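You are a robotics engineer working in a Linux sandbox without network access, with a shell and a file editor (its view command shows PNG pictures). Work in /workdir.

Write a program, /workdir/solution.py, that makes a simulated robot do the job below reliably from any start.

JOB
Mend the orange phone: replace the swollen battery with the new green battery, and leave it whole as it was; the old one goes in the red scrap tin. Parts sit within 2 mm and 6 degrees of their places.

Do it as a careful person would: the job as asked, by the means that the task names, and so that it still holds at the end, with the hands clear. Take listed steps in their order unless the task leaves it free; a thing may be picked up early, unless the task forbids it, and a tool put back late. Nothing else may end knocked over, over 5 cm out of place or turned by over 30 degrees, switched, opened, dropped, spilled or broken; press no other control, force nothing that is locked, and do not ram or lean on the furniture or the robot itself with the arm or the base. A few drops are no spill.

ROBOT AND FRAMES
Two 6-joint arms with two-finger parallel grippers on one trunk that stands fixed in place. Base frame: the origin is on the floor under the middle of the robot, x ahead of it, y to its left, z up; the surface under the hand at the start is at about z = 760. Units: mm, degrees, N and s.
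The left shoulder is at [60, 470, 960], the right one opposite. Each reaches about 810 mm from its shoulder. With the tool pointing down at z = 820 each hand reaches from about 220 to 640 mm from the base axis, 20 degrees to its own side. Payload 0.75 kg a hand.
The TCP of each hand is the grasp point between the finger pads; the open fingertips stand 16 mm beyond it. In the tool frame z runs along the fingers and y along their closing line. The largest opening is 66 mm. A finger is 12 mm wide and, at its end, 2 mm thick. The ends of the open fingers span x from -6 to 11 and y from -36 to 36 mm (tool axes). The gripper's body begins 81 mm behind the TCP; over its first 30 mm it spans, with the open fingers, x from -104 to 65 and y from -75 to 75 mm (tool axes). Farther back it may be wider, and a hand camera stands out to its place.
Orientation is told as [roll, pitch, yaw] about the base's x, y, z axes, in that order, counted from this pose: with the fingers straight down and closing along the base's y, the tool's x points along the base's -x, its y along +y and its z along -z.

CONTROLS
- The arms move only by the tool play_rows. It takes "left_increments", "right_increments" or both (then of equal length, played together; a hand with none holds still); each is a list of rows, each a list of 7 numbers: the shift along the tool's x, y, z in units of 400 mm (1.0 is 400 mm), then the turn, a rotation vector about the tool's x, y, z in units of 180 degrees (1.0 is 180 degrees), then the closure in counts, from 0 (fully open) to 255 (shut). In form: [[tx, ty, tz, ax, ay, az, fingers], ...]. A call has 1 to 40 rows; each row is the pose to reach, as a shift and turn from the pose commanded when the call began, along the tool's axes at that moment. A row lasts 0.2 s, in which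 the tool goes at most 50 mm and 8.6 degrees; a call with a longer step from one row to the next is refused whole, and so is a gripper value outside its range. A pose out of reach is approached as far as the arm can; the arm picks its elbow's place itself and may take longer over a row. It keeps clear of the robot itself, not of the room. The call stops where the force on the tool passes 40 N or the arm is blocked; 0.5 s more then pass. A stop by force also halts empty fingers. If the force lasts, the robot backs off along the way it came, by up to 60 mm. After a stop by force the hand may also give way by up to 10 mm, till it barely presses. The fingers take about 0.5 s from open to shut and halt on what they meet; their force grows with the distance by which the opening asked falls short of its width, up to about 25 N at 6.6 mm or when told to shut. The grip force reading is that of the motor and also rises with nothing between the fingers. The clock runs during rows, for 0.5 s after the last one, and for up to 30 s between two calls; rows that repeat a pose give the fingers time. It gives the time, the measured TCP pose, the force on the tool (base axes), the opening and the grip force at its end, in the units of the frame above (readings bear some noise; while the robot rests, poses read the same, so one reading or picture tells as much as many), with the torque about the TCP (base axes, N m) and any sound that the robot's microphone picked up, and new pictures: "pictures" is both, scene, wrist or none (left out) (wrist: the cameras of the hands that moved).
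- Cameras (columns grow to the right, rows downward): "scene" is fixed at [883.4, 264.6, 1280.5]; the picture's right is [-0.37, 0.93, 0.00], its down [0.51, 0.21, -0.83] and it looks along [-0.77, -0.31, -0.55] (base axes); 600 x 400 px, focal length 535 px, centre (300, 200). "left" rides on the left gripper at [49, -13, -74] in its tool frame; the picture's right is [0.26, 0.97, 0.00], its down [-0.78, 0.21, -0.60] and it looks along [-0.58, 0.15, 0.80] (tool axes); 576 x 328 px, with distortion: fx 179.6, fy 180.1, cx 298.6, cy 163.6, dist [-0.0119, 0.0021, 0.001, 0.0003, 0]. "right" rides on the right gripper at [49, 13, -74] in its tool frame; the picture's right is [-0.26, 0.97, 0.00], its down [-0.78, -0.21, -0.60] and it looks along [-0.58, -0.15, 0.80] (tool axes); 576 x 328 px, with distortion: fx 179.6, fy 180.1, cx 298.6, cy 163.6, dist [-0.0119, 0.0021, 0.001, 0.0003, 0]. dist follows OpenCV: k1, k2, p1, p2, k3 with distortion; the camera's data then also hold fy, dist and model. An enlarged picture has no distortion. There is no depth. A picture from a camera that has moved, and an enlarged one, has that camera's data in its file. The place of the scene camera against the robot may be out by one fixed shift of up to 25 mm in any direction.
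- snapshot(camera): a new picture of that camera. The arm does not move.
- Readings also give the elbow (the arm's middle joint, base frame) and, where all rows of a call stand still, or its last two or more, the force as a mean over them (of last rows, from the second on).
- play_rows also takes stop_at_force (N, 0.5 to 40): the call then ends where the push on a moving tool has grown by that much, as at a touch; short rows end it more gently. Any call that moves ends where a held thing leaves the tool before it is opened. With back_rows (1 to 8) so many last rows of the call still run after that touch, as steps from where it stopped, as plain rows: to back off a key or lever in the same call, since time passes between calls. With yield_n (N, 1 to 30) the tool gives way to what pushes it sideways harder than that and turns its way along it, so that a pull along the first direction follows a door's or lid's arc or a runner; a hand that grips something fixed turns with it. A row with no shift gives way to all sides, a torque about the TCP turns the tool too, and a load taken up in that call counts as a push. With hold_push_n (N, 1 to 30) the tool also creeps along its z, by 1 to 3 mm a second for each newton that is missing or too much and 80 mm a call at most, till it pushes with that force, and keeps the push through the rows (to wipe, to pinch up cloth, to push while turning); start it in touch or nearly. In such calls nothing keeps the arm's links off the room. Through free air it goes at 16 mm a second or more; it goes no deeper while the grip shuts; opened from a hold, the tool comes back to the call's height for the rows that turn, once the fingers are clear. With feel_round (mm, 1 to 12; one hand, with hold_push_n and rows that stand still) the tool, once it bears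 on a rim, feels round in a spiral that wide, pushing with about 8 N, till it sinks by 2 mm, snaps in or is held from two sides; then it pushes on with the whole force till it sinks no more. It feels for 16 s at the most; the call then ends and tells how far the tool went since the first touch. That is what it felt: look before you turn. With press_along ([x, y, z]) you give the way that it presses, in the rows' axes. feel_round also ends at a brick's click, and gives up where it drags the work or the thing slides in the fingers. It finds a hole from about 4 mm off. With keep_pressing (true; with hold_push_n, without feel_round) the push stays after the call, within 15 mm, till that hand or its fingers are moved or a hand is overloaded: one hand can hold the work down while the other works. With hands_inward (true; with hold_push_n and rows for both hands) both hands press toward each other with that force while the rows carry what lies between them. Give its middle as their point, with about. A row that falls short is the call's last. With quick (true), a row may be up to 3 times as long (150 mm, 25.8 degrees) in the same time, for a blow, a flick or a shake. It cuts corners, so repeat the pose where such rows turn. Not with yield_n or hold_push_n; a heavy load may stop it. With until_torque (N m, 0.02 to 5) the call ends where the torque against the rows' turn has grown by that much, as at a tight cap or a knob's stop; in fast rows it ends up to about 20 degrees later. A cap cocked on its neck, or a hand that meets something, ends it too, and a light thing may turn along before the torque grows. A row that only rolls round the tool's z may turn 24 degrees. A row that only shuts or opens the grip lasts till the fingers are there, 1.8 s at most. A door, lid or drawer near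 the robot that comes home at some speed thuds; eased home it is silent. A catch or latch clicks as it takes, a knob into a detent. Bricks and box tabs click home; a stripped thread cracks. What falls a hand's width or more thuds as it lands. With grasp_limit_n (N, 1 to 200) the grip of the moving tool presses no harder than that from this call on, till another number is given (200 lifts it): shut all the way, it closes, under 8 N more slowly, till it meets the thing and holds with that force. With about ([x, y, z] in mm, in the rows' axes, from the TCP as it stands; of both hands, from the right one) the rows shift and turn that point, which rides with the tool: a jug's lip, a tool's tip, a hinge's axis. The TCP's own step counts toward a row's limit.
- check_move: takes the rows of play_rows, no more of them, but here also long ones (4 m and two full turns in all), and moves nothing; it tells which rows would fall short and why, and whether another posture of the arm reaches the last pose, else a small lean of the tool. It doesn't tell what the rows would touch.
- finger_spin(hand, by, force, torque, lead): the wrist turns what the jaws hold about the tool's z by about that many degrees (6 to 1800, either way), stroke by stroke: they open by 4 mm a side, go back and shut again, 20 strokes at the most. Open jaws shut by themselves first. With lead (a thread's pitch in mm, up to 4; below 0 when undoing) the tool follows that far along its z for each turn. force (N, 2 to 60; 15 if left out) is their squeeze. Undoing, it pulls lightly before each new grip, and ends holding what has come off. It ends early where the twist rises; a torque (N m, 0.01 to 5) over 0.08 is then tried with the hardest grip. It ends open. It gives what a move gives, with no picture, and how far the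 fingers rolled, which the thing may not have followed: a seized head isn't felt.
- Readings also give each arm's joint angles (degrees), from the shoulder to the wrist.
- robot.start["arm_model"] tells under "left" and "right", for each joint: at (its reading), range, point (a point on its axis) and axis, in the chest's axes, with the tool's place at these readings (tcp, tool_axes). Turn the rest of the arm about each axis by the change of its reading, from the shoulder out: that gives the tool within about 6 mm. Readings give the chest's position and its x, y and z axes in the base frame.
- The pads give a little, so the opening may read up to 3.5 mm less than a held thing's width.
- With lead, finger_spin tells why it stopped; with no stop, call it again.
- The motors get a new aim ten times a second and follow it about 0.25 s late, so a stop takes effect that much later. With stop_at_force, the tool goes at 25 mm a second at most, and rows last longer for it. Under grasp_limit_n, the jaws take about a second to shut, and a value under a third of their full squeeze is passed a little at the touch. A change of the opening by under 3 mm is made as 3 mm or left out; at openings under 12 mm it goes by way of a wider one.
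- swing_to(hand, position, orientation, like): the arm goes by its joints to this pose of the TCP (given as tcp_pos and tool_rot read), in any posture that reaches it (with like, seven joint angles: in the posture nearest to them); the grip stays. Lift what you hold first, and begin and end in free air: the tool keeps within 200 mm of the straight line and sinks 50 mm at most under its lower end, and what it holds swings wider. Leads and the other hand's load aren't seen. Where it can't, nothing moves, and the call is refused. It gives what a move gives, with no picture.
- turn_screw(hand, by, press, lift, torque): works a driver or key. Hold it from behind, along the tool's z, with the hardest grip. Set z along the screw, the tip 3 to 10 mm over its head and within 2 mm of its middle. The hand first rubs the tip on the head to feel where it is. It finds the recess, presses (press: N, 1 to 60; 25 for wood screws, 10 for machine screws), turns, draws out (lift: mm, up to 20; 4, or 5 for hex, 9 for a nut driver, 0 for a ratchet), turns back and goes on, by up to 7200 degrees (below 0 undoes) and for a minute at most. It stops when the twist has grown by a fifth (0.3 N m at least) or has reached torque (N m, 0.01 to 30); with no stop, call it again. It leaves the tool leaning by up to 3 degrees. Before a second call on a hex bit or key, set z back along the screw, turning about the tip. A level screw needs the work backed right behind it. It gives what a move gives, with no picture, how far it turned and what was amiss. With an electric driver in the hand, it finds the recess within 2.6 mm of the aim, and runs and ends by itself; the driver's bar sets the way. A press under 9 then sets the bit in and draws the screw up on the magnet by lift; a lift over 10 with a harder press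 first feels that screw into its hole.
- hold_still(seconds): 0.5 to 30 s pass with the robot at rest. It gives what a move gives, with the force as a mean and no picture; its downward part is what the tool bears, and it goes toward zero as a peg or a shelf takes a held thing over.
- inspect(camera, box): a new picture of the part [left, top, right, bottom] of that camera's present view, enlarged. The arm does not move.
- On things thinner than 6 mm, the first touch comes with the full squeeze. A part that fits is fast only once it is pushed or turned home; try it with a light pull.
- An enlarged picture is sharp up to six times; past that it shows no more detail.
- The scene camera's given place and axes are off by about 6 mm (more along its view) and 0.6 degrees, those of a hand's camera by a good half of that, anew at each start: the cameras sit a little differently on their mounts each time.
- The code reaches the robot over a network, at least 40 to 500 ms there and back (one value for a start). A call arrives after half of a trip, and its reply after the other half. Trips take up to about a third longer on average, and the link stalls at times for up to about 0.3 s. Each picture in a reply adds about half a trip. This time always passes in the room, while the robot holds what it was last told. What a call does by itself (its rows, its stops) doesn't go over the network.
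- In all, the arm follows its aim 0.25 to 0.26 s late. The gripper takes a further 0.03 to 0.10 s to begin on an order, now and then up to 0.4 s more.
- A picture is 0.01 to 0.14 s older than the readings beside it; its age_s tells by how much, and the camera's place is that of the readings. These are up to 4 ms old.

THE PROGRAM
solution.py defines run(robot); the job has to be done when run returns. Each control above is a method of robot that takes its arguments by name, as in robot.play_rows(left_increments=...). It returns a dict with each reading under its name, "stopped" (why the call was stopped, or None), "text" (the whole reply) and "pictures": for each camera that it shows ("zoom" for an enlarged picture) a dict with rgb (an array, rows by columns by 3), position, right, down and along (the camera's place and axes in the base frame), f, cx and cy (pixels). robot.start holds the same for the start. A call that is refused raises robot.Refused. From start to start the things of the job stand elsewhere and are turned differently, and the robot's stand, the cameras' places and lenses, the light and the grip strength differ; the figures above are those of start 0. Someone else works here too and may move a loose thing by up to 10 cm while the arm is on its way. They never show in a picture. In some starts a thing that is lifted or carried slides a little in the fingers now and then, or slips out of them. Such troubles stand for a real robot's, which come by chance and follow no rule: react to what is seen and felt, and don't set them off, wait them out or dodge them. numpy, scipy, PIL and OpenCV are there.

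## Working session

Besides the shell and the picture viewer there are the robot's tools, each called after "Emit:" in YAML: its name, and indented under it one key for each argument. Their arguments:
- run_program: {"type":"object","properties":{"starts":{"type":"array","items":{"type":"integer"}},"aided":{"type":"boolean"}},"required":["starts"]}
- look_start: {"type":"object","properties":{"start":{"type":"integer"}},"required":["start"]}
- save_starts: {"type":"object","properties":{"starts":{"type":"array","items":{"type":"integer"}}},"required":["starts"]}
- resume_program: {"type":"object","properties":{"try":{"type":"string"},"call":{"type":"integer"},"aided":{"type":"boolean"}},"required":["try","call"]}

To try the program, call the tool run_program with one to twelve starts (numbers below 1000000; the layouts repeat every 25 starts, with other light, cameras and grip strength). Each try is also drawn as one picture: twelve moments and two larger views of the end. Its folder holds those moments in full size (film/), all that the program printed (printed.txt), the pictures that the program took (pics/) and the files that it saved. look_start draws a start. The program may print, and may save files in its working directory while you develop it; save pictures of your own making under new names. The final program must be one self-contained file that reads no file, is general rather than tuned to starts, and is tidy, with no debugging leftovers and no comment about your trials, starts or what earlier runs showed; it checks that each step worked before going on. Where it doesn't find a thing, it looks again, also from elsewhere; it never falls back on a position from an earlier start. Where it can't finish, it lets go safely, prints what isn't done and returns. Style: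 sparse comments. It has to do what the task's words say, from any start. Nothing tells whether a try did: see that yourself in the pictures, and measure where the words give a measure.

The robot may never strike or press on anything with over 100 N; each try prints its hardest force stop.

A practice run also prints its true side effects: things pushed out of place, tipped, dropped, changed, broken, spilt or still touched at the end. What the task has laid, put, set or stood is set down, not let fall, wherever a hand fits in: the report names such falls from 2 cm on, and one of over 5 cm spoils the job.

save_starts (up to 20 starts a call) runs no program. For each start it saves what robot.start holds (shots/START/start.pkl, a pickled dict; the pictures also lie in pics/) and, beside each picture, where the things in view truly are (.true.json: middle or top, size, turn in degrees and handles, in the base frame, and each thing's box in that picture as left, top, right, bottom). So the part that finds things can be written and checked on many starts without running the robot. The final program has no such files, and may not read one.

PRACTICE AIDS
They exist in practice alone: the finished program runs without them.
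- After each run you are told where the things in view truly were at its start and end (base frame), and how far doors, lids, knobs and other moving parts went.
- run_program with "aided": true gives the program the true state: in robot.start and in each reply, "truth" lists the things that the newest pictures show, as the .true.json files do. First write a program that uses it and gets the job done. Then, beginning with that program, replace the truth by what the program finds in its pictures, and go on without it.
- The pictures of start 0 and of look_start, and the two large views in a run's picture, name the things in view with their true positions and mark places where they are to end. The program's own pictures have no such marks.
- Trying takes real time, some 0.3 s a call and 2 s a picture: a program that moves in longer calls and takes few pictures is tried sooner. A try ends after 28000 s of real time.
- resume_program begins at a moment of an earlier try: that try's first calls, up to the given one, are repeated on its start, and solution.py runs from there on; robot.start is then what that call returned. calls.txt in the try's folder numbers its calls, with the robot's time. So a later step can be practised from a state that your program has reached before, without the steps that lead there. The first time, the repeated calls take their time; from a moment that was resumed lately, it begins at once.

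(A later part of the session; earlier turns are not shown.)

```bash
cd /workdir && cat mk.sh && wc -l src/*.py && cat src/geo.py src/see.py
```

```text
cat src/geo.py src/see.py src/arm.py src/bench.py src/plan.py src/dev.py src/job.py $(for a in "$@"; do echo src/$a.py; done) > solution.py
python3 -m py_compile solution.py
  280 src/arm.py
   85 src/bench.py
  122 src/dev.py
   86 src/geo.py
  426 src/job.py
  159 src/plan.py
  293 src/see.py
   66 src/x1.py
   32 src/x2.py
   44 src/x3.py
   33 src/x4.py
   29 src/x5.py
   20 src/x6.py
   45 src/xh.py
 1720 total
"""Replaces the swollen battery of the orange phone.

Lengths are in mm and angles in degrees. A thing's frame lies at the middle of its underside,
x toward the lens or the contacts; the door's frame is the phone's, raised to the deck.
"""
import contextlib
import math

import cv2
import numpy as np
from scipy.spatial.transform import Rotation


class Trouble(Exception):
    pass


def frame(R=np.eye(3), p=(0, 0, 0)):
    T = np.eye(4)
    T[:3, :3], T[:3, 3] = R, p
    return T


def pose(x=0, y=0, z=0, roll=0, pitch=0, yaw=0):
    return frame(Rotation.from_euler('xyz', (roll, pitch, yaw), degrees=True).as_matrix(), (x, y, z))


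def inv(T):
    return frame(T[:3, :3].T, -T[:3, :3].T @ T[:3, 3])


def apply(T, P):
    return np.asarray(P, float) @ T[:3, :3].T + T[:3, 3]


def delta(x):
    return frame(Rotation.from_rotvec(x[3:], degrees=True).as_matrix(), x[:3])


def undelta(T):
    return np.r_[T[:3, 3], Rotation.from_matrix(T[:3, :3]).as_rotvec(degrees=True)]


def error(A, B):
    """Shift and turn from B to A, in the axes that both are given in."""
    return np.r_[A[:3, 3] - B[:3, 3], Rotation.from_matrix(A[:3, :3] @ B[:3, :3].T).as_rotvec(degrees=True)]


def upright(axes):
    U, _, V = np.linalg.svd(np.array(axes, float).T)
    return U @ V


def heading(T):
    return np.degrees(np.arctan2(T[1, 0], T[0, 0]))


def lean_of(T):
    return np.degrees(np.arccos(np.clip(T[2, 2], -1, 1)))


def level(T):
    return pose(*T[:3, 3], yaw=heading(T))


def raised(T, dz):
    return frame(p=(0, 0, dz)) @ T


def moved(A, B, by=22, turn=15):
    return np.linalg.norm((A - B)[:2, 3]) > by or abs((heading(A) - heading(B) + 180) % 360 - 180) > turn


def lattice(*axes):
    return np.stack(np.meshgrid(*axes, indexing='ij'), -1).reshape(-1, len(axes)).astype(float)


BENCH = 760
DOWN = frame(np.diag([-1.0, 1.0, -1.0]))
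TIP = frame(p=(4.5, 0, 16))


def tips(x=0, y=0, z=0, pitch=0, yaw=0):
    """A pose of the fingertips; a positive pitch leans the hand away from its camera."""
    return pose(x, y, z, 0, pitch, yaw) @ DOWN


ORANGE, RED, GREEN, GREY, DARK = range(5)
CELL = 2.0


def rise(x, low, high):
    return np.clip((x - low) / (high - low), 0, 1)


def sample(image, uv, outside=None):
    flat = uv.reshape(len(uv), -1, 2).astype(np.float32)
    border = dict(borderMode=cv2.BORDER_REPLICATE) if outside is None else dict(borderValue=outside)
    return cv2.remap(image, flat, None, cv2.INTER_LINEAR, **border).reshape(uv.shape[:-1] + image.shape[2:])


class Picture:
    """For each colour, a picture holds how likely a pixel has it and a shade that falls at its edges."""

    def __init__(s, data):
        s.data = data
        s.rgb = data['rgb'].astype(np.float32)
        s.place = frame(upright([data['right'], data['down'], data['along']]), data['position'])
        s.hidden = np.zeros(s.rgb.shape[:2], np.float32)
        r, g, b = cv2.split(cv2.GaussianBlur(s.rgb, (0, 0), 0.8))
        total = r + g + b + 30
        redness, yellowness = (r - g) / total, (g - b) / total
        warm = rise(redness - 0.45 * yellowness, 0.055, 0.085)
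        hue = rise(yellowness / np.maximum(redness, 0.01), 0.2, 0.35)
        light = total / total[total > total.mean()].mean()
        lit, bright = rise(light, 0.25, 0.4), rise(light, 0.35, 0.65)
        s.likely = [warm * hue * lit, warm * (1 - hue), rise(-redness, 0.01, 0.04) * lit,
                    bright * rise(np.abs(redness) + yellowness, 0.11, 0.07), 1 - bright]
        around = cv2.GaussianBlur(total, (0, 0), 4) + 30
        shade = 6 * (r - g) / around
        s.paleness = np.log((b + 15) / (np.maximum(r, g) + 15))
        s.shades = [shade, shade, -shade, 10 * (b - 0.55 * r) / around, -np.sqrt(total / 100)]

    def pixels(s, P):
        d = s.data
        C = apply(inv(s.place), P)
        x, y = (C[..., i] / np.maximum(C[..., 2], 1) for i in (0, 1))
        if 'dist' in d:
            k1, k2, p1, p2, k3 = d['dist']
            r = np.minimum(x * x + y * y, 5)
            x, y = x * k + 2 * p1 * x * y + p2 * (r + 2 * x * x), y * k + p1 * (r + 2 * y * y) + 2 * p2 * x * y
        return np.stack([d['cx'] - 0.5 + d['f'] * x, d['cy'] - 0.5 + d.get('fy', d['f']) * y], -1)

    def hide(s, P):
        """Marks what lies behind the convex body with these corners."""
        hull = cv2.convexHull(np.clip(s.pixels(P), -5000, 5000).astype(np.int32))
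        cv2.fillConvexPoly(s.hidden, hull, 1)

    def shows(s, uv):
        return sample(s.hidden, uv, outside=1) < 0.01


def outline(u0, u1, half, r0=0.0, r1=0.0, step=1.5):
    """Points and outward normals round a rectangle with corner radii r0 at u0 and r1 at u1."""
    out = []
    for u, r, s in ((u0, r0, -1), (u1, r1, 1)):
        out += [(u, v, s, 0) for v in np.arange(-half + r + step / 2, half - r, step)]
        for t in (-1, 1):
            for a in np.arange(step / 2, r * np.pi / 2, step) / max(r, 1e-6):
                nu, nv = s * np.cos(a), t * np.sin(a)
                out.append((u - s * r + r * nu, t * (half - r) + r * nv, nu, nv))
    for t in (-1, 1):
        out += [(u, t * half, 0, t) for u in np.arange(u0 + r0 + step / 2, u1 - r1, step)]
    return np.array(out, float)


def walls(points, low, high, colour):
    """Edges of an upright wall: its foot where it faces the camera, its top where it doesn't."""
    u = points[:, 0]
    return np.c_[points, low + 0 * u, high + 0 * u, colour + 0 * u]


def prism(*parts):
    E = np.vstack(parts)

    def edges(eye):
        near = ((eye[:2] - E[:, :2]) * E[:, 2:4]).sum(1) > 0
        N = np.c_[E[:, 2:4], np.zeros(len(E))]
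        return np.c_[E[:, :2], np.where(near, E[:, 4], E[:, 5])], N, np.cross(N, (0, 0, 1.0)), E[:, 6].astype(int)
    return edges


def finger_edges(opening):
    P, N, D = [], [], []
    for s in (-1, 1):
        y = s * opening / 2
        for start, along, normal in (((5, y, 0), (-10, 0, 0), (0, 0, 1)),
                                     ((-5, y, 0), (-3.7, s * 0.95, -12), (-1, 0, 0.3)),
                                     ((5, y + s * 1.7, 0), (2.44, s * 5.2, -12), (0, s, 0.65))):
            P.append(start + np.linspace(0.12, 0.88, 16)[:, None] * along)
            N.append(np.tile(normal, (16, 1)))
            D.append(np.tile(along, (16, 1)) / 12)
    return lambda eye: (np.vstack(P), np.vstack(N).astype(float), np.vstack(D), np.full(96, DARK))


def finger_corners(opening, side, depths=(0, 75)):
    return np.array([(x, side * (opening / 2 + y), 0.5 - d) for d in depths
                     for x in (-5.5 - 0.31 * d, 5.5 + 0.2 * d) for y in (0.08 * d - 0.5, 2.2 + 0.43 * d)])


def area(u0, u1, half, weight):
    P = lattice(np.arange(u0 + 0.5, u1), np.arange(0.5 - half, half))
    return np.c_[P, np.full(len(P), weight / len(P))]


def ring(u0, u1, half, weight):
    P = np.vstack([outline(u0 - d, u1 + d, half + d, step=1)[:, :2] for d in range(3, 10)])
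    return np.c_[P, np.full(len(P), -weight / len(P))]


def patch(u0, u1, half, weight=1.0):
    """Weighted points that favour a colour inside a rectangle and its absence round it."""
    return np.vstack([area(u0, u1, half, weight), ring(u0, u1, half, weight)])


def between(u, low, high):
    return (u > low) & (u < high)


class Kind:
    """A thing's box, patches of colour and edges; if it looks the same turned about a middle, a spot may tell."""

    def __init__(s, u0, u1, half, top, patches=None, edges=None, middle=None, spot=None, face=None):
        s.low, s.high = np.array([u0, -half, 0.0]), np.array([u1, half, top])
        s.top, s.width = top, 2 * half
        s.corners = lattice(*zip(s.low - 0.7, s.high + 0.7))
        s.sole = lattice(np.linspace(u0, u1, 9), np.linspace(-half, half, 5), (0,))
        s.patches, s.edges, s.middle, s.spot, s.face = patches, edges, middle, spot, face or top


def kinds():
    whole = outline(-56, 56, 24, 9, 9)
    cap, door = outline(26.3, 56, 24, 0, 9), outline(-56, 25.8, 24, 9, 0)
    lens = walls(outline(39.4, 48.6, 4.6, 4.6, 4.6) * (1, 1, -1, -1), 14.1, 14.1, ORANGE)
    body = whole[whole[:, 0] < 24]
    label = outline(-26.5, 22.4, 17)
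    sticker = walls(outline(-23.25, -14.85, 12.15) * (1, 1, -1, -1), 5.2, 5.2, GREEN)

    def skirt(points, top):
        return np.where(between(points[:, 0], -42, -18), top, top - 5)

    def battery(colour, spot, *marks):
        edges = prism(walls(label, np.where(label[:, 2] > 0, 5.2, 0), 5.2, colour), *marks)
        return Kind(-26.5, 26.5, 17, 5.2, {colour: patch(-26.5, 22.4, 17, 1.25)}, edges, -2, spot)

    return (
        Kind(-56, 56, 24, 14, {ORANGE: patch(-56, 56, 24)},
             prism(walls(whole, np.where(whole[:, 0] > 26, 6.5, skirt(whole, 14)), 14, ORANGE), lens), 0, (41, 47, 3)),
        Kind(-56, 56, 24, 14, {ORANGE: patch(26, 56, 24, 0.6), DARK: np.vstack([area(-54, -38, 22, 0.4), ring(-56, 56, 24, 0.4)])},
             prism(walls(cap, np.where(cap[:, 2] < 0, 14, 6.5), 14, ORANGE), lens,
                   walls(body, 0, np.where(between(body[:, 0], -27, 7), 6.5, 9), DARK)), face=12),
        Kind(-56, 25.8, 24, 5, {ORANGE: patch(-56, 25.8, 24)}, prism(walls(door, skirt(door, 5), 5, ORANGE)), -15, (-48, -42, 6)),
        battery(GREEN, (-23, -16, 10), sticker), battery(GREY, None),
        Kind(-55, 55, 45, 22, {RED: patch(-57, 57, 47)}, middle=0, face=11),
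        Kind(-40, 40, 30, 16))


SHUT, OPEN, DOOR, NEW, OLD, TIN, REST = kinds()


def search(pic, kind, near, reach):
    """Level poses whose patches suit the picture, with their scores: the best by another pose, then the best in reach."""
    span = np.arange(-reach - 80, reach + 80.1, CELL)
    P = near[:3, 3] + lattice(span, span, (kind.face,)).reshape(len(span), -1, 3)
    uv = pic.pixels(P)
    shown = pic.shows(uv)
    maps = {c: np.where(shown, sample(pic.likely[c], uv), 0.3).astype(np.float32) for c in kind.patches}
    away = np.hypot(*np.meshgrid(span, span))
    close, far = [], []
    for turn in range(-180, 180, 5) if kind.middle is None else range(-90, 90, 5):
        yaw = heading(near) + turn
        score = np.where(away > reach, -9, -away / 4000)
        for colour, points in kind.patches.items():
            kernel = np.zeros((91, 91), np.float32)
            cells = np.round(points[:, :2] @ pose(yaw=yaw)[:2, :2].T / CELL + 45).astype(int)
            np.add.at(kernel, tuple(cells.T), points[:, 2])
            score += cv2.filter2D(maps[colour], -1, kernel)
        for found, part in [(far, score)] + [(close, np.where(away < 16, score, -9))] * (abs(turn) <= 10):
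            found.append((part.max(), pose(*P.reshape(-1, 3)[part.argmax(), :2], near[2, 3], yaw=yaw)))
    best = [max(close, key=lambda f: f[0])]
    for score, T in sorted(far, key=lambda f: -f[0]):
        if len(best) < 5 and all(score > other or moved(T, kept, 15, 25) for other, kept in best):
            best.append((score, T))
    return best


def facing(pic, T, kind, like):
    """The pose or the same end for end: whichever has the pale spot in its place, else the one more like another."""
    def evidence(A):
        def paleness(points):
            return sample(pic.paleness, pic.pixels(apply(A, np.c_[points[:, :2], np.full(len(points), kind.top)]))).mean()

        likeness = 0.015 * A[:3, 0] @ like[:3, 0]
        if kind.spot is None:
            return likeness
        return likeness + paleness(area(*kind.spot, 1)) - paleness(outline(*np.add(kind.spot, (-3, 3, 3))))

    return T if kind.middle is None else max(T, T @ pose(2 * kind.middle, yaw=180), key=evidence)


def normals(pic, T, P, N, D):
    uv = pic.pixels(apply(T, P))
    t = pic.pixels(apply(T, P + 0.05 * D)) - uv
    n = np.c_[t[:, 1], -t[:, 0]] / (np.linalg.norm(t, axis=1)[:, None] + 1e-9)
    return uv, n * np.sign(((pic.pixels(apply(T, P + 0.05 * N)) - uv) * n).sum(1))[:, None]


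def shades_at(pic, colour, uv, blur=0):
    out = np.zeros(uv.shape[:-1])
    for c in np.unique(colour):
        shade = cv2.GaussianBlur(pic.shades[c], (0, 0), blur) if blur else pic.shades[c]
        out[colour == c] = sample(shade, uv[colour == c])
    return out


def best_shift(pic, T, edges, shifts, gap):
    """The pose shifted so that the strongest steps of colour fall on its edges."""
    P, N, D, colour = edges(apply(inv(T), pic.place[:3, 3]))
    n = gap * normals(pic, T, P, N, D)[1][:, None]
    uv = pic.pixels(apply(T, P[:, None] + shifts))
    step = shades_at(pic, colour, uv - n, gap / 2) - shades_at(pic, colour, uv + n, gap / 2)
    return T @ frame(p=shifts[(np.clip(step, -0.7, 0.7) * pic.shows(uv - n) * pic.shows(uv + n)).sum(0).argmax()])


def halfway(pic, uv, n):
    """How far along n the colour is half way from one side's to the other's."""
    offset = np.zeros(len(uv))
    for _ in range(2):
        c = sample(pic.rgb, uv[:, None] + (offset[:, None] + np.arange(-3, 3.1, 0.5))[..., None] * n[:, None])
        inner, outer = c[:, :2].mean(1), c[:, -2:].mean(1)
        share = np.einsum('ijk,ik->ij', c[:, 2:-2] - outer[:, None], inner - outer) / (((inner - outer) ** 2).sum(1)[:, None] + 1)
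        offset = np.clip(offset + (np.clip(share, -0.2, 1.2).mean(1) - 0.5) * 4.5, -2, 2)
    return offset


def fit(pic, T, edges, radii, sigma):
    """Draws a thing's edges onto those of the picture. Gives the pose and the share of edges found."""
    prior = T
    for radius in radii:
        P, N, D, colour = edges(apply(inv(T), pic.place[:3, 3]))
        uv, n = normals(pic, T, P, N, D)
        shown = pic.shows(uv + 2 * n) & pic.shows(uv - 2 * n)
        if shown.sum() < 30:
            return T, 0.0
        s = np.arange(-radius - 1, radius + 1.01, 0.5)
        line = uv[:, None] + s[None, :, None] * n[:, None]
        profile, clear = shades_at(pic, colour, line), pic.shows(line)
        step = (profile[:, :-4] - profile[:, 4:]) * clear[:, :-4] * clear[:, 4:]
        k = np.clip(step.argmax(1), 1, step.shape[1] - 2)
        a, b, c = (step[np.arange(len(k)), k + j] for j in (-1, 0, 1))
        ok = shown & (b >= a) & (b >= c) & (b > 0.07)
        target = (uv * n).sum(1) + s[k + 2] + halfway(pic, uv + s[k + 2, None] * n, n)
        for turn in range(5):
            at = (pic.pixels(apply(T, P)) * n).sum(1)
            J = np.stack([(pic.pixels(apply(T @ delta(e * 0.01), P)) * n).sum(1) - at for e in np.eye(6)], 1) / 0.01
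            scale = max(0.5, radius / (2 + 2 * turn))
            w = ok * np.clip(b / 0.25, 0, 1) / (1 + ((target - at) / scale) ** 2) ** 2
            hold = np.diag((4 * scale / np.asarray(sigma, float)) ** 2)
            T = T @ delta(np.linalg.solve(J.T @ (J * w[:, None]) + hold, J.T @ (w * (target - at)) + hold @ undelta(inv(T) @ prior)))
    pic.last = dict(uv=uv, ok=ok, shown=shown, res=target - at, P=P, b=b)  #DEV
    return T, (ok & (np.abs(target - at) < 1.5)).sum() / shown.sum()


def track(pic, T, kind, turns):
    """Fits a thing that lies within a centimetre and about these angles of a pose."""
    sigma, span = (50, 50, 50, *turns), np.arange(-10, 10.1)
    best = fit(pic, T, kind.edges, (10, 6, 3, 2), sigma)
    if best[1] < 0.9:
        shifted = fit(pic, best_shift(pic, T, kind.edges, lattice(span, span, (0,)), 4), kind.edges, (8, 5, 3, 2), sigma)
        best = max(best, shifted, key=lambda result: result[1])
        fit(pic, best[0], kind.edges, (2,), sigma)  #DEV
    return best


def find(pic, kind, near, reach, tilt=3):
    """The pose of a thing that lies within reach of another pose, or None."""
    found = []
    for score, T in search(pic, kind, near, reach):
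        share = 0.8
        if score > 0.25 and kind.edges:
            sigma = (20, 20, 10, tilt, tilt, 10)
            T = facing(pic, fit(pic, T, kind.edges, (6, 4, 3), sigma)[0], kind, near)
            T, share = fit(pic, T, kind.edges, (4, 3), sigma)
        if score > 0.25 and share > 0.4 and score + share > 1.1:
            found.append((score + share, T, score, share))
    pic.found = np.round([f[2:] for f in sorted(found, key=lambda f: -f[0])], 2).tolist()  #DEV
    if found and kind.edges: fit(pic, max(found, key=lambda f: f[0])[1], kind.edges, (3,), sigma)  #DEV
    return max(found, key=lambda f: f[0])[1] if found else None
```

```bash
cd /workdir && cat src/arm.py src/bench.py
```

```text
SAG = np.array([0, 0.5, 0.1, 0, 0, 0])
BAND = np.array([0.15, 1.0, 0.4, 0.15, 0.15, 0.12])
NEGLIGIBLE = np.array([0.04, 0.04, 0.08, 0.15, 0.12, 0.25])
STIFFNESS = np.array([1.3, 4.5, 3.7, 0.9, 2.6, 0.15])
SPARE = np.array([10, 4, 5, 10, 5, 12])
WIDE = 66
TOUCH = 6
BULGES = np.array([(-108, -15, -97), (-108, 15, -97), (50, 0, -75), (0, -55, -50), (0, 55, -50)])
STAND_FRONT, STAND_TOP = 215, 820


class Chain:
    """Kinematics of one arm's six joints, out to the fingertips."""

    def __init__(s, start, side):
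        m = start['arm_model'][side]
        s.used = use = np.linalg.norm(m['axis'], axis=1) > 0.5
        s.at, s.range = np.array(m['at'])[use], np.array(m['range'])[use]
        s.point = np.array(m['point'])[use] + start['chest position']
        s.axis = np.array(m['axis'])[use]
        s.axis /= np.linalg.norm(s.axis, axis=1)[:, None]
        s.tip = frame(upright(m['tool_axes']), np.add(m['tcp'], start['chest position'])) @ TIP
        middle = s.point[4] + s.axis[4] * ((s.point[5] - s.point[4]) @ s.axis[4])
        s.wrist = apply(inv(s.tip), middle)
        s.links = np.linalg.norm([s.point[2] - s.point[1], middle - s.point[2]], axis=1)
        s.zeros = s.posture(s.tip)
        s.signs = np.sign((s.posture(s.fk(s.at + 2)) - s.zeros + 180) % 360 - 180)

    def forward(s, q):
        T, axes, points = np.eye(4), [], []
        turns = Rotation.from_rotvec(s.axis * (q - s.at)[:, None], degrees=True).as_matrix()
        for a, p, R in zip(s.axis, s.point, turns):
            axes.append(T[:3, :3] @ a)
            points.append(apply(T, p))
            T = T @ frame(R, p - R @ p)
        T, axes = T @ s.tip, np.array(axes)
        return T, np.vstack([np.cross(axes, T[:3, 3] - points).T * np.pi / 180, axes.T]), points

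    def fk(s, q):
        return s.forward(q)[0]

    def posture(s, T):
        """The joint angles in closed form, but for their zeros and signs; None out of reach."""
        x, y, h = T[:3, :3] @ s.wrist + T[:3, 3] - s.point[1]
        upper, fore = s.links
        chord = math.hypot(x, y, h)
        if not 150 < chord < upper + fore - 1:
            return None
        azimuth, slope = math.atan2(y, x), math.acos(h / chord)
        shoulder = slope - math.acos((upper ** 2 + chord ** 2 - fore ** 2) / (2 * upper * chord))
        elbow = slope + math.acos((fore ** 2 + chord ** 2 - upper ** 2) / (2 * fore * chord))
        c, n, C, N = math.cos(azimuth), math.sin(azimuth), math.cos(elbow), math.sin(elbow)
        R = np.array([[c * C, n * C, -N], [-n, c, 0], [c * N, n * N, C]]) @ T[:3, :3]
        return np.degrees([azimuth, shoulder, elbow - shoulder, math.atan2(R[1, 2], R[0, 2]),
                           math.acos(min(R[2, 2], 1)), math.atan2(R[2, 1], -R[2, 0])])

    def guess(s, T):
        angles = s.posture(T)
        return None if angles is None else (s.at + s.signs * (angles - s.zeros) + 180) % 360 - 180

    def strain(s, poses):
        """Near zero for easy poses, above one near a limit of the arm, low over the stand or with much turning."""
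        cost, twists = 0, []
        for T in poses:
            q, P = s.guess(T), apply(T, BULGES)
            headroom = P[P[:, 0] < STAND_FRONT, 2].min(initial=np.inf) - STAND_TOP
            if not s.within(q, SPARE) or abs(q[3]) > 85 or q[4] < 14 or headroom < 15:
                return np.inf
            cost += max(1 - (s.range[1, 1] - q[1] - SPARE[1]) / 18, 0) ** 2 + 0.5 * (q[5] / 150) ** 8 + (q[3] / 70) ** 4
            cost += 3 * (headroom < 48)
            twists.append(q[5] - q[0])
        return cost + (np.ptp(twists) / 170) ** 4

    def ik(s, T, q=None):
        q = s.guess(T) if q is None else q
        if q is None:
            return None
        for _ in range(40):
            A, J, _ = s.forward(q)
            e = error(T, A)
            if np.abs(e).max() < 0.003:
                return q
            step = np.linalg.solve(J.T @ J + 1e-4 * np.eye(6), J.T @ e)
            q = q + step * min(1, 20 / np.abs(step).max())
        return None

    def within(s, q, margin):
        return q is not None and np.all((q > s.range[:, 0] + margin) & (q < s.range[:, 1] - margin))


class Rig:
    def __init__(s, robot):
        s.robot = robot
        s.hands = [Hand(s, side) for side in ('left', 'right')]
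        s.heard = ''

    def play(s, paths, hold=0, **options):
        """Plays a list of commanded poses for each hand given."""
        count = max(map(len, paths.values())) + hold
        for first in range(0, count, 40):
            part = {h: (p + p[-1:] * count)[first:min(first + 40, count)] for h, p in paths.items()}
            reply = s.robot.play_rows(**{h.side + '_increments': h.rows(p) for h, p in part.items()}, **options)
            s.heard += ' '.join(line for line in reply['text'].split('\n') if line.startswith('heard'))
            lost = bool(reply['stopped']) or 'out of reach' in reply['text']
            for h in s.hands:
                reset = bool(reply['stopped']) or (lost and h in part)
                h.update(reply, None if reset else part[h][-1] if h in part else h.command)
            log(s, part, reply)  #DEV
            if lost:
                raise Trouble(reply['stopped'] or 'a pose was out of reach')


class Hand:
    """T is the fingertips' pose: the motors' reading, put right in lean and height by what the camera saw."""

    def __init__(s, rig, side):
        s.rig, s.side = rig, side
        start = rig.robot.start
        s.chain = Chain(start, side)
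        s.asked, s.skew, s.lift = WIDE, np.eye(3), 0
        s.update(start, None)
        s.view = Picture(start['pictures'][side])
        s.mount = inv(s.T) @ s.view.place

    @property
    def T(s):
        return frame(s.skew @ s.reading[:3, :3], s.reading[:3, 3] + (0, 0, s.lift))

    def raw(s, T):
        return frame(s.skew.T @ T[:3, :3], T[:3, 3] - (0, 0, s.lift))

    def true_up(s, T):
        """Takes the measure from a thing seen flat on the bench, and gives its pose anew."""
        seen = inv(s.T) @ T
        s.skew = level(T)[:3, :3] @ T[:3, :3].T @ s.skew
        s.lift += BENCH - (s.T @ seen)[2, 3]
        return s.T @ seen

    def strain(s, *poses):
        return s.chain.strain([s.raw(T) for T in poses])

    def update(s, reply, command):
        def read(name):
            return reply[f'{s.side}_{name}']
        s.reading = pose(*read('tcp_pos'), *read('tool_rot')) @ DOWN @ TIP
        s.force = np.array(reply.get(s.side + '_mean force', read('ft_force')), float)
        s.opening = read('opening')
        angles = np.array(read('joint angles'))[s.chain.used]
        q = s.chain.ik(s.reading, angles)
        q = angles if q is None else q
        aim = None if command is None else s.chain.ik(command, q)
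        if aim is None:
            aim, s.slack = q, np.clip(SAG, -BAND, BAND)
        else:
            s.slack = np.clip(s.slack + aim - s.aim - (q - s.q), -BAND, BAND)
        s.q, s.aim, s.command = q, aim, s.reading if command is None else command

    def rows(s, path):
        start = TIP @ inv(s.command)
        fingers = int(round(255 * (1 - s.asked / WIDE)))
        steps = [undelta(start @ T @ inv(TIP)) for T in path]
        return [[*map(float, x[:3] / 400), *map(float, x[3:] / 180), fingers] for x in steps]

    def ramp(s, aim, speed=8):
        """Commands that lead gently from the present joint aims to these."""
        x = undelta(inv(s.command) @ s.chain.fk(aim))
        n = int(max(np.linalg.norm(x[:3]) / speed, np.linalg.norm(x[3:]) / 4)) + 1
        return [s.chain.fk(s.aim + (aim - s.aim) * k / n) for k in range(1, n + 1)]

    def travel(s, *goals, speed=25):
        """Goes along straight lines, leading each joint by the lag that its friction causes."""
        q, T, slack, path = s.q, s.reading, s.slack, []
        surplus = s.aim - (q + slack - SAG)
        for goal in map(s.raw, goals):
            end = s.chain.ik(goal)
            if not s.chain.within(end, 1.5):
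                raise Trouble(f'the {s.side} hand cannot reach there')
            n = int(max(np.linalg.norm(goal[:3, 3] - T[:3, 3]) / speed, np.abs(end - q).max() / 5, 2)) + 1
            last = q
            for t in np.arange(1, n + 1) / n:
                guess = q + (end - q) * t
                here = s.chain.ik(frame(s.chain.fk(guess)[:3, :3], T[:3, 3] + (goal - T)[:3, 3] * t), guess)
                here = here if s.chain.within(here, 1.5) else guess
                slack = np.clip(slack + 3 * (here - last), -BAND, BAND)
                surplus, last = surplus * 0.5, here
                path.append(s.chain.fk(here + slack - SAG + surplus))
            q, T = end, goal
        s.rig.play({s: smoothed(s.command, path)}, hold=1)

    def nudge(s, goal, gain=0.75):
        """One correction toward a goal. Tells whether the tips bear on something that keeps them from sinking."""
        height, end = s.T[2, 3], s.chain.ik(s.raw(goal), s.q)
        if not s.chain.within(end, 1):
            raise Trouble(f'the {s.side} hand cannot reach there')
        e = end - s.q
        step = np.where(np.abs(e) > NEGLIGIBLE, e * gain + (np.sign(e) * BAND - s.slack) * 0.7, 0)
        s.rig.play({s: s.ramp(s.aim + step, 15)})
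        return s.force[2] > (TOUCH if s.T[2, 3] > max(height - 0.4, goal[2, 3]) else 2 * TOUCH)

    def settle(s, goal, tolerance):
        """Corrects until the tips are within these bounds along, across and above the goal."""
        axes = level(goal @ DOWN)[:3, :3]
        for _ in range(12):
            e = error(s.T, goal)
            if np.all(np.abs(e[:3] @ axes) < tolerance) and np.abs(e[3:]).max() < 1.2 or s.nudge(goal):
                break
        note(s.side, 'settled', _, error(s.T, goal)[:3] @ axes, e[3:], 'F', s.force)  #DEV

    def lower(s, goal, step=1.5):
        """Sinks toward the goal in short steps until it bears on something."""
        for _ in range(30):
            above = s.T[2, 3] - goal[2, 3]
            if above < 0.3 or s.nudge(raised(goal, max(above - step / 0.75, 0))):
                break
        note(s.side, 'lowered', _, error(s.T, goal), 'F', s.force)  #DEV

    def load(s, force):
        """Adds this upward force to what the tips exert, by bending the joints' aims."""
        s.rig.play({s: s.ramp(s.aim + s.chain.forward(s.q)[1][2] * force * 0.18 / np.pi / STIFFNESS, 4)}, hold=3)

    def relax(s):
        s.rig.play({s: s.ramp(s.q - SAG, 6)}, hold=1)

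    def jaws(s, opening):
        s.asked = opening
        s.rig.play({s: [s.command]}, hold=5 if opening == 0 else 3)

    def grips(s, kind):
        return abs(s.opening + 0.5 - kind.width) < 3

    def picture(s, around=None, margin=10):
        """The camera's whole view, or the part round these points enlarged."""
        s.view.place = s.T @ s.mount
        if around is None:
            data = s.rig.robot.snapshot(camera=s.side)['pictures'][s.side]
        else:
            full = np.array(s.view.rgb.shape[1::-1])
            uv = np.clip(s.view.pixels(around), 0, full)
            lo, hi = uv.min(0) - margin, uv.max(0) + margin
            size = full * np.clip(((hi - lo) / full).max(), 1 / 6, 1)
            lo = np.clip((lo + hi - size) / 2, 0, full - size)
            data = s.rig.robot.inspect(camera=s.side, box=[int(x) for x in (*lo, *(lo + size))])['pictures']['zoom']
        return s.masked(Picture(data), s.T)

    def masked(s, pic, T):
        pic.place, pic.hidden[:] = T @ s.mount, 0
        for side in (-1, 1):
            pic.hide(apply(T, finger_corners(s.opening, side)))
        return pic

    def would_see(s, T, P, body):
        """The share of some points that would show with the tips at this pose and a body in the way."""
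        s.masked(s.view, T).hide(body)
        return s.view.shows(s.view.pixels(P)).mean()

    def calibrate(s):
        """Finds where the camera really sits from its view of the open fingers."""
        shape = finger_edges(s.opening)
        pic = s.picture(apply(s.T, shape(None)[0]), 22)
        pic.hidden[:] = 0
        span = np.arange(-12, 12.1, 1.5)
        T = best_shift(pic, s.T, shape, lattice(span, span, span), 5)
        T, share = fit(pic, T, shape, (8, 4, 3, 2), (50, 50, 50, 2, 2, 2))
        note(s.side, 'calibration', undelta(inv(s.T) @ T), share)  #DEV
        if share > 0.7:
            s.mount = inv(T) @ pic.place
        return share > 0.7


def smoothed(start, path):
    """The path with poses put in where a step would be too long for one row."""
    out = []
    for T in path:
        x = undelta(inv(start) @ T)
        n = int(max(np.linalg.norm(x[:3]) / 40, np.linalg.norm(x[3:]) / 8)) + 1
        out += [start @ delta(x * k / n) for k in range(1, n + 1)]
        start = T
    return out



class Thing:
    """A thing where it was last seen; `place` is its pose in the hand or the phone that has it, if any."""

    def __init__(s, name, kind, z=BENCH, grips=(), seat=None, pull=None):
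        s.name, s.kind, s.grips, s.seat, s.pull = name, kind, list(grips), seat, pull
        s.within, s.place, s.misses = None, pose(420, 60, z), 1

    @property
    def T(s):
        return s.place if s.within is None else s.within.T @ s.place

    @T.setter
    def T(s, T):
        s.place = T if s.within is None else inv(s.within.T) @ T

    def pass_to(s, within):
        T, s.within = s.T, within
        s.T = T

    def clamped(s):
        """The pose with its sides flat between the jaws that hold it."""
        G = inv(s.place) @ DOWN
        return s.within.T @ inv(tips(G[0, 3], 0, G[2, 3], -math.degrees(math.asin(G[2, 0])), 180 * (G[0, 0] < 0)))

    def box(s):
        return apply(s.T, s.kind.corners)

    def gap(s, P):
        """The distance of points from the thing's box, below zero inside it."""
        local = apply(inv(level(s.T)), P)
        out = np.maximum(s.kind.low - local, local - s.kind.high)
        out[..., 2] = local[..., 2] - s.kind.top
        return np.linalg.norm(np.maximum(out, 0), axis=-1) + np.minimum(out.max(-1), 0)

    def tried(s, grip):
        s.grips = [(cost + 0.4 * (other is grip), other) for cost, other in s.grips]

    def covers(s, T):
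        return s.gap(np.r_[T[:2, 3], BENCH]) < 0


def cast(eye, P, z):
    """Where points appear at this height, seen from the eye."""
    return eye + (P - eye) * (z - eye[2]) / (P[..., 2:] - eye[2])


def square(n):
    return np.ones((n, n), np.uint8)


class Bench:
    """A map of how far each place on the bench is from its edge and from clutter."""
    XS, YS = np.arange(150, 700, CELL), np.arange(-450, 520, CELL)

    def __init__(s, pic, things):
        P = lattice(s.XS, s.YS, (BENCH,)).reshape(len(s.XS), -1, 3)
        rgb = cv2.medianBlur(sample(pic.rgb, pic.pixels(P), outside=0), 5)
        total = rgb.sum(-1) + 30
        covered = np.zeros(total.shape, np.uint8)
        for thing in things:
            cells = s.cells(cast(pic.place[:3, 3], thing.box(), BENCH))
            cv2.fillConvexPoly(covered, cv2.convexHull(cells.astype(np.int32)), 1)
        beside = (cv2.dilate(covered, square(31)) > 0) & (total > 60)
        covered = cv2.dilate(covered, square(17)) > 0
        beside &= ~covered
        hue, light = (rgb[..., 0] - rgb[..., 1]) / total, total / np.median(total[beside])
        even = cv2.morphologyEx(light, cv2.MORPH_GRADIENT, square(5)) < 0.2
        bare = even & (light > 0.68) & (np.abs(hue - np.median(hue[beside])) < 0.05)
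        labels = cv2.connectedComponents(cv2.morphologyEx((bare | covered).astype(np.uint8), cv2.MORPH_OPEN, square(9)))[1]
        bare = labels == np.bincount(labels[covered]).argmax()
        holes = cv2.connectedComponents((~bare).astype(np.uint8))[1]
        bare |= ~np.isin(holes, holes[cv2.erode((~bare).astype(np.uint8), square(8)) > 0])
        hull = np.zeros(total.shape, np.uint8)
        cv2.fillConvexPoly(hull, cv2.convexHull(np.argwhere(bare & ~covered)[:, ::-1].astype(np.int32)), 1)
        s.room = cv2.distanceTransform(np.pad(hull * bare, 1), cv2.DIST_L2, 5)[1:-1, 1:-1] * CELL
        s.ends = s.YS[np.flatnonzero(hull.any(0))[[0, -1]]]
        s.shift = np.zeros(3)

    def cells(s, P):
        return (P[..., 1::-1] - (s.YS[0], s.XS[0])) / CELL

    def margin(s, P):
        return sample(s.room, s.cells(P - s.shift), outside=0)
```

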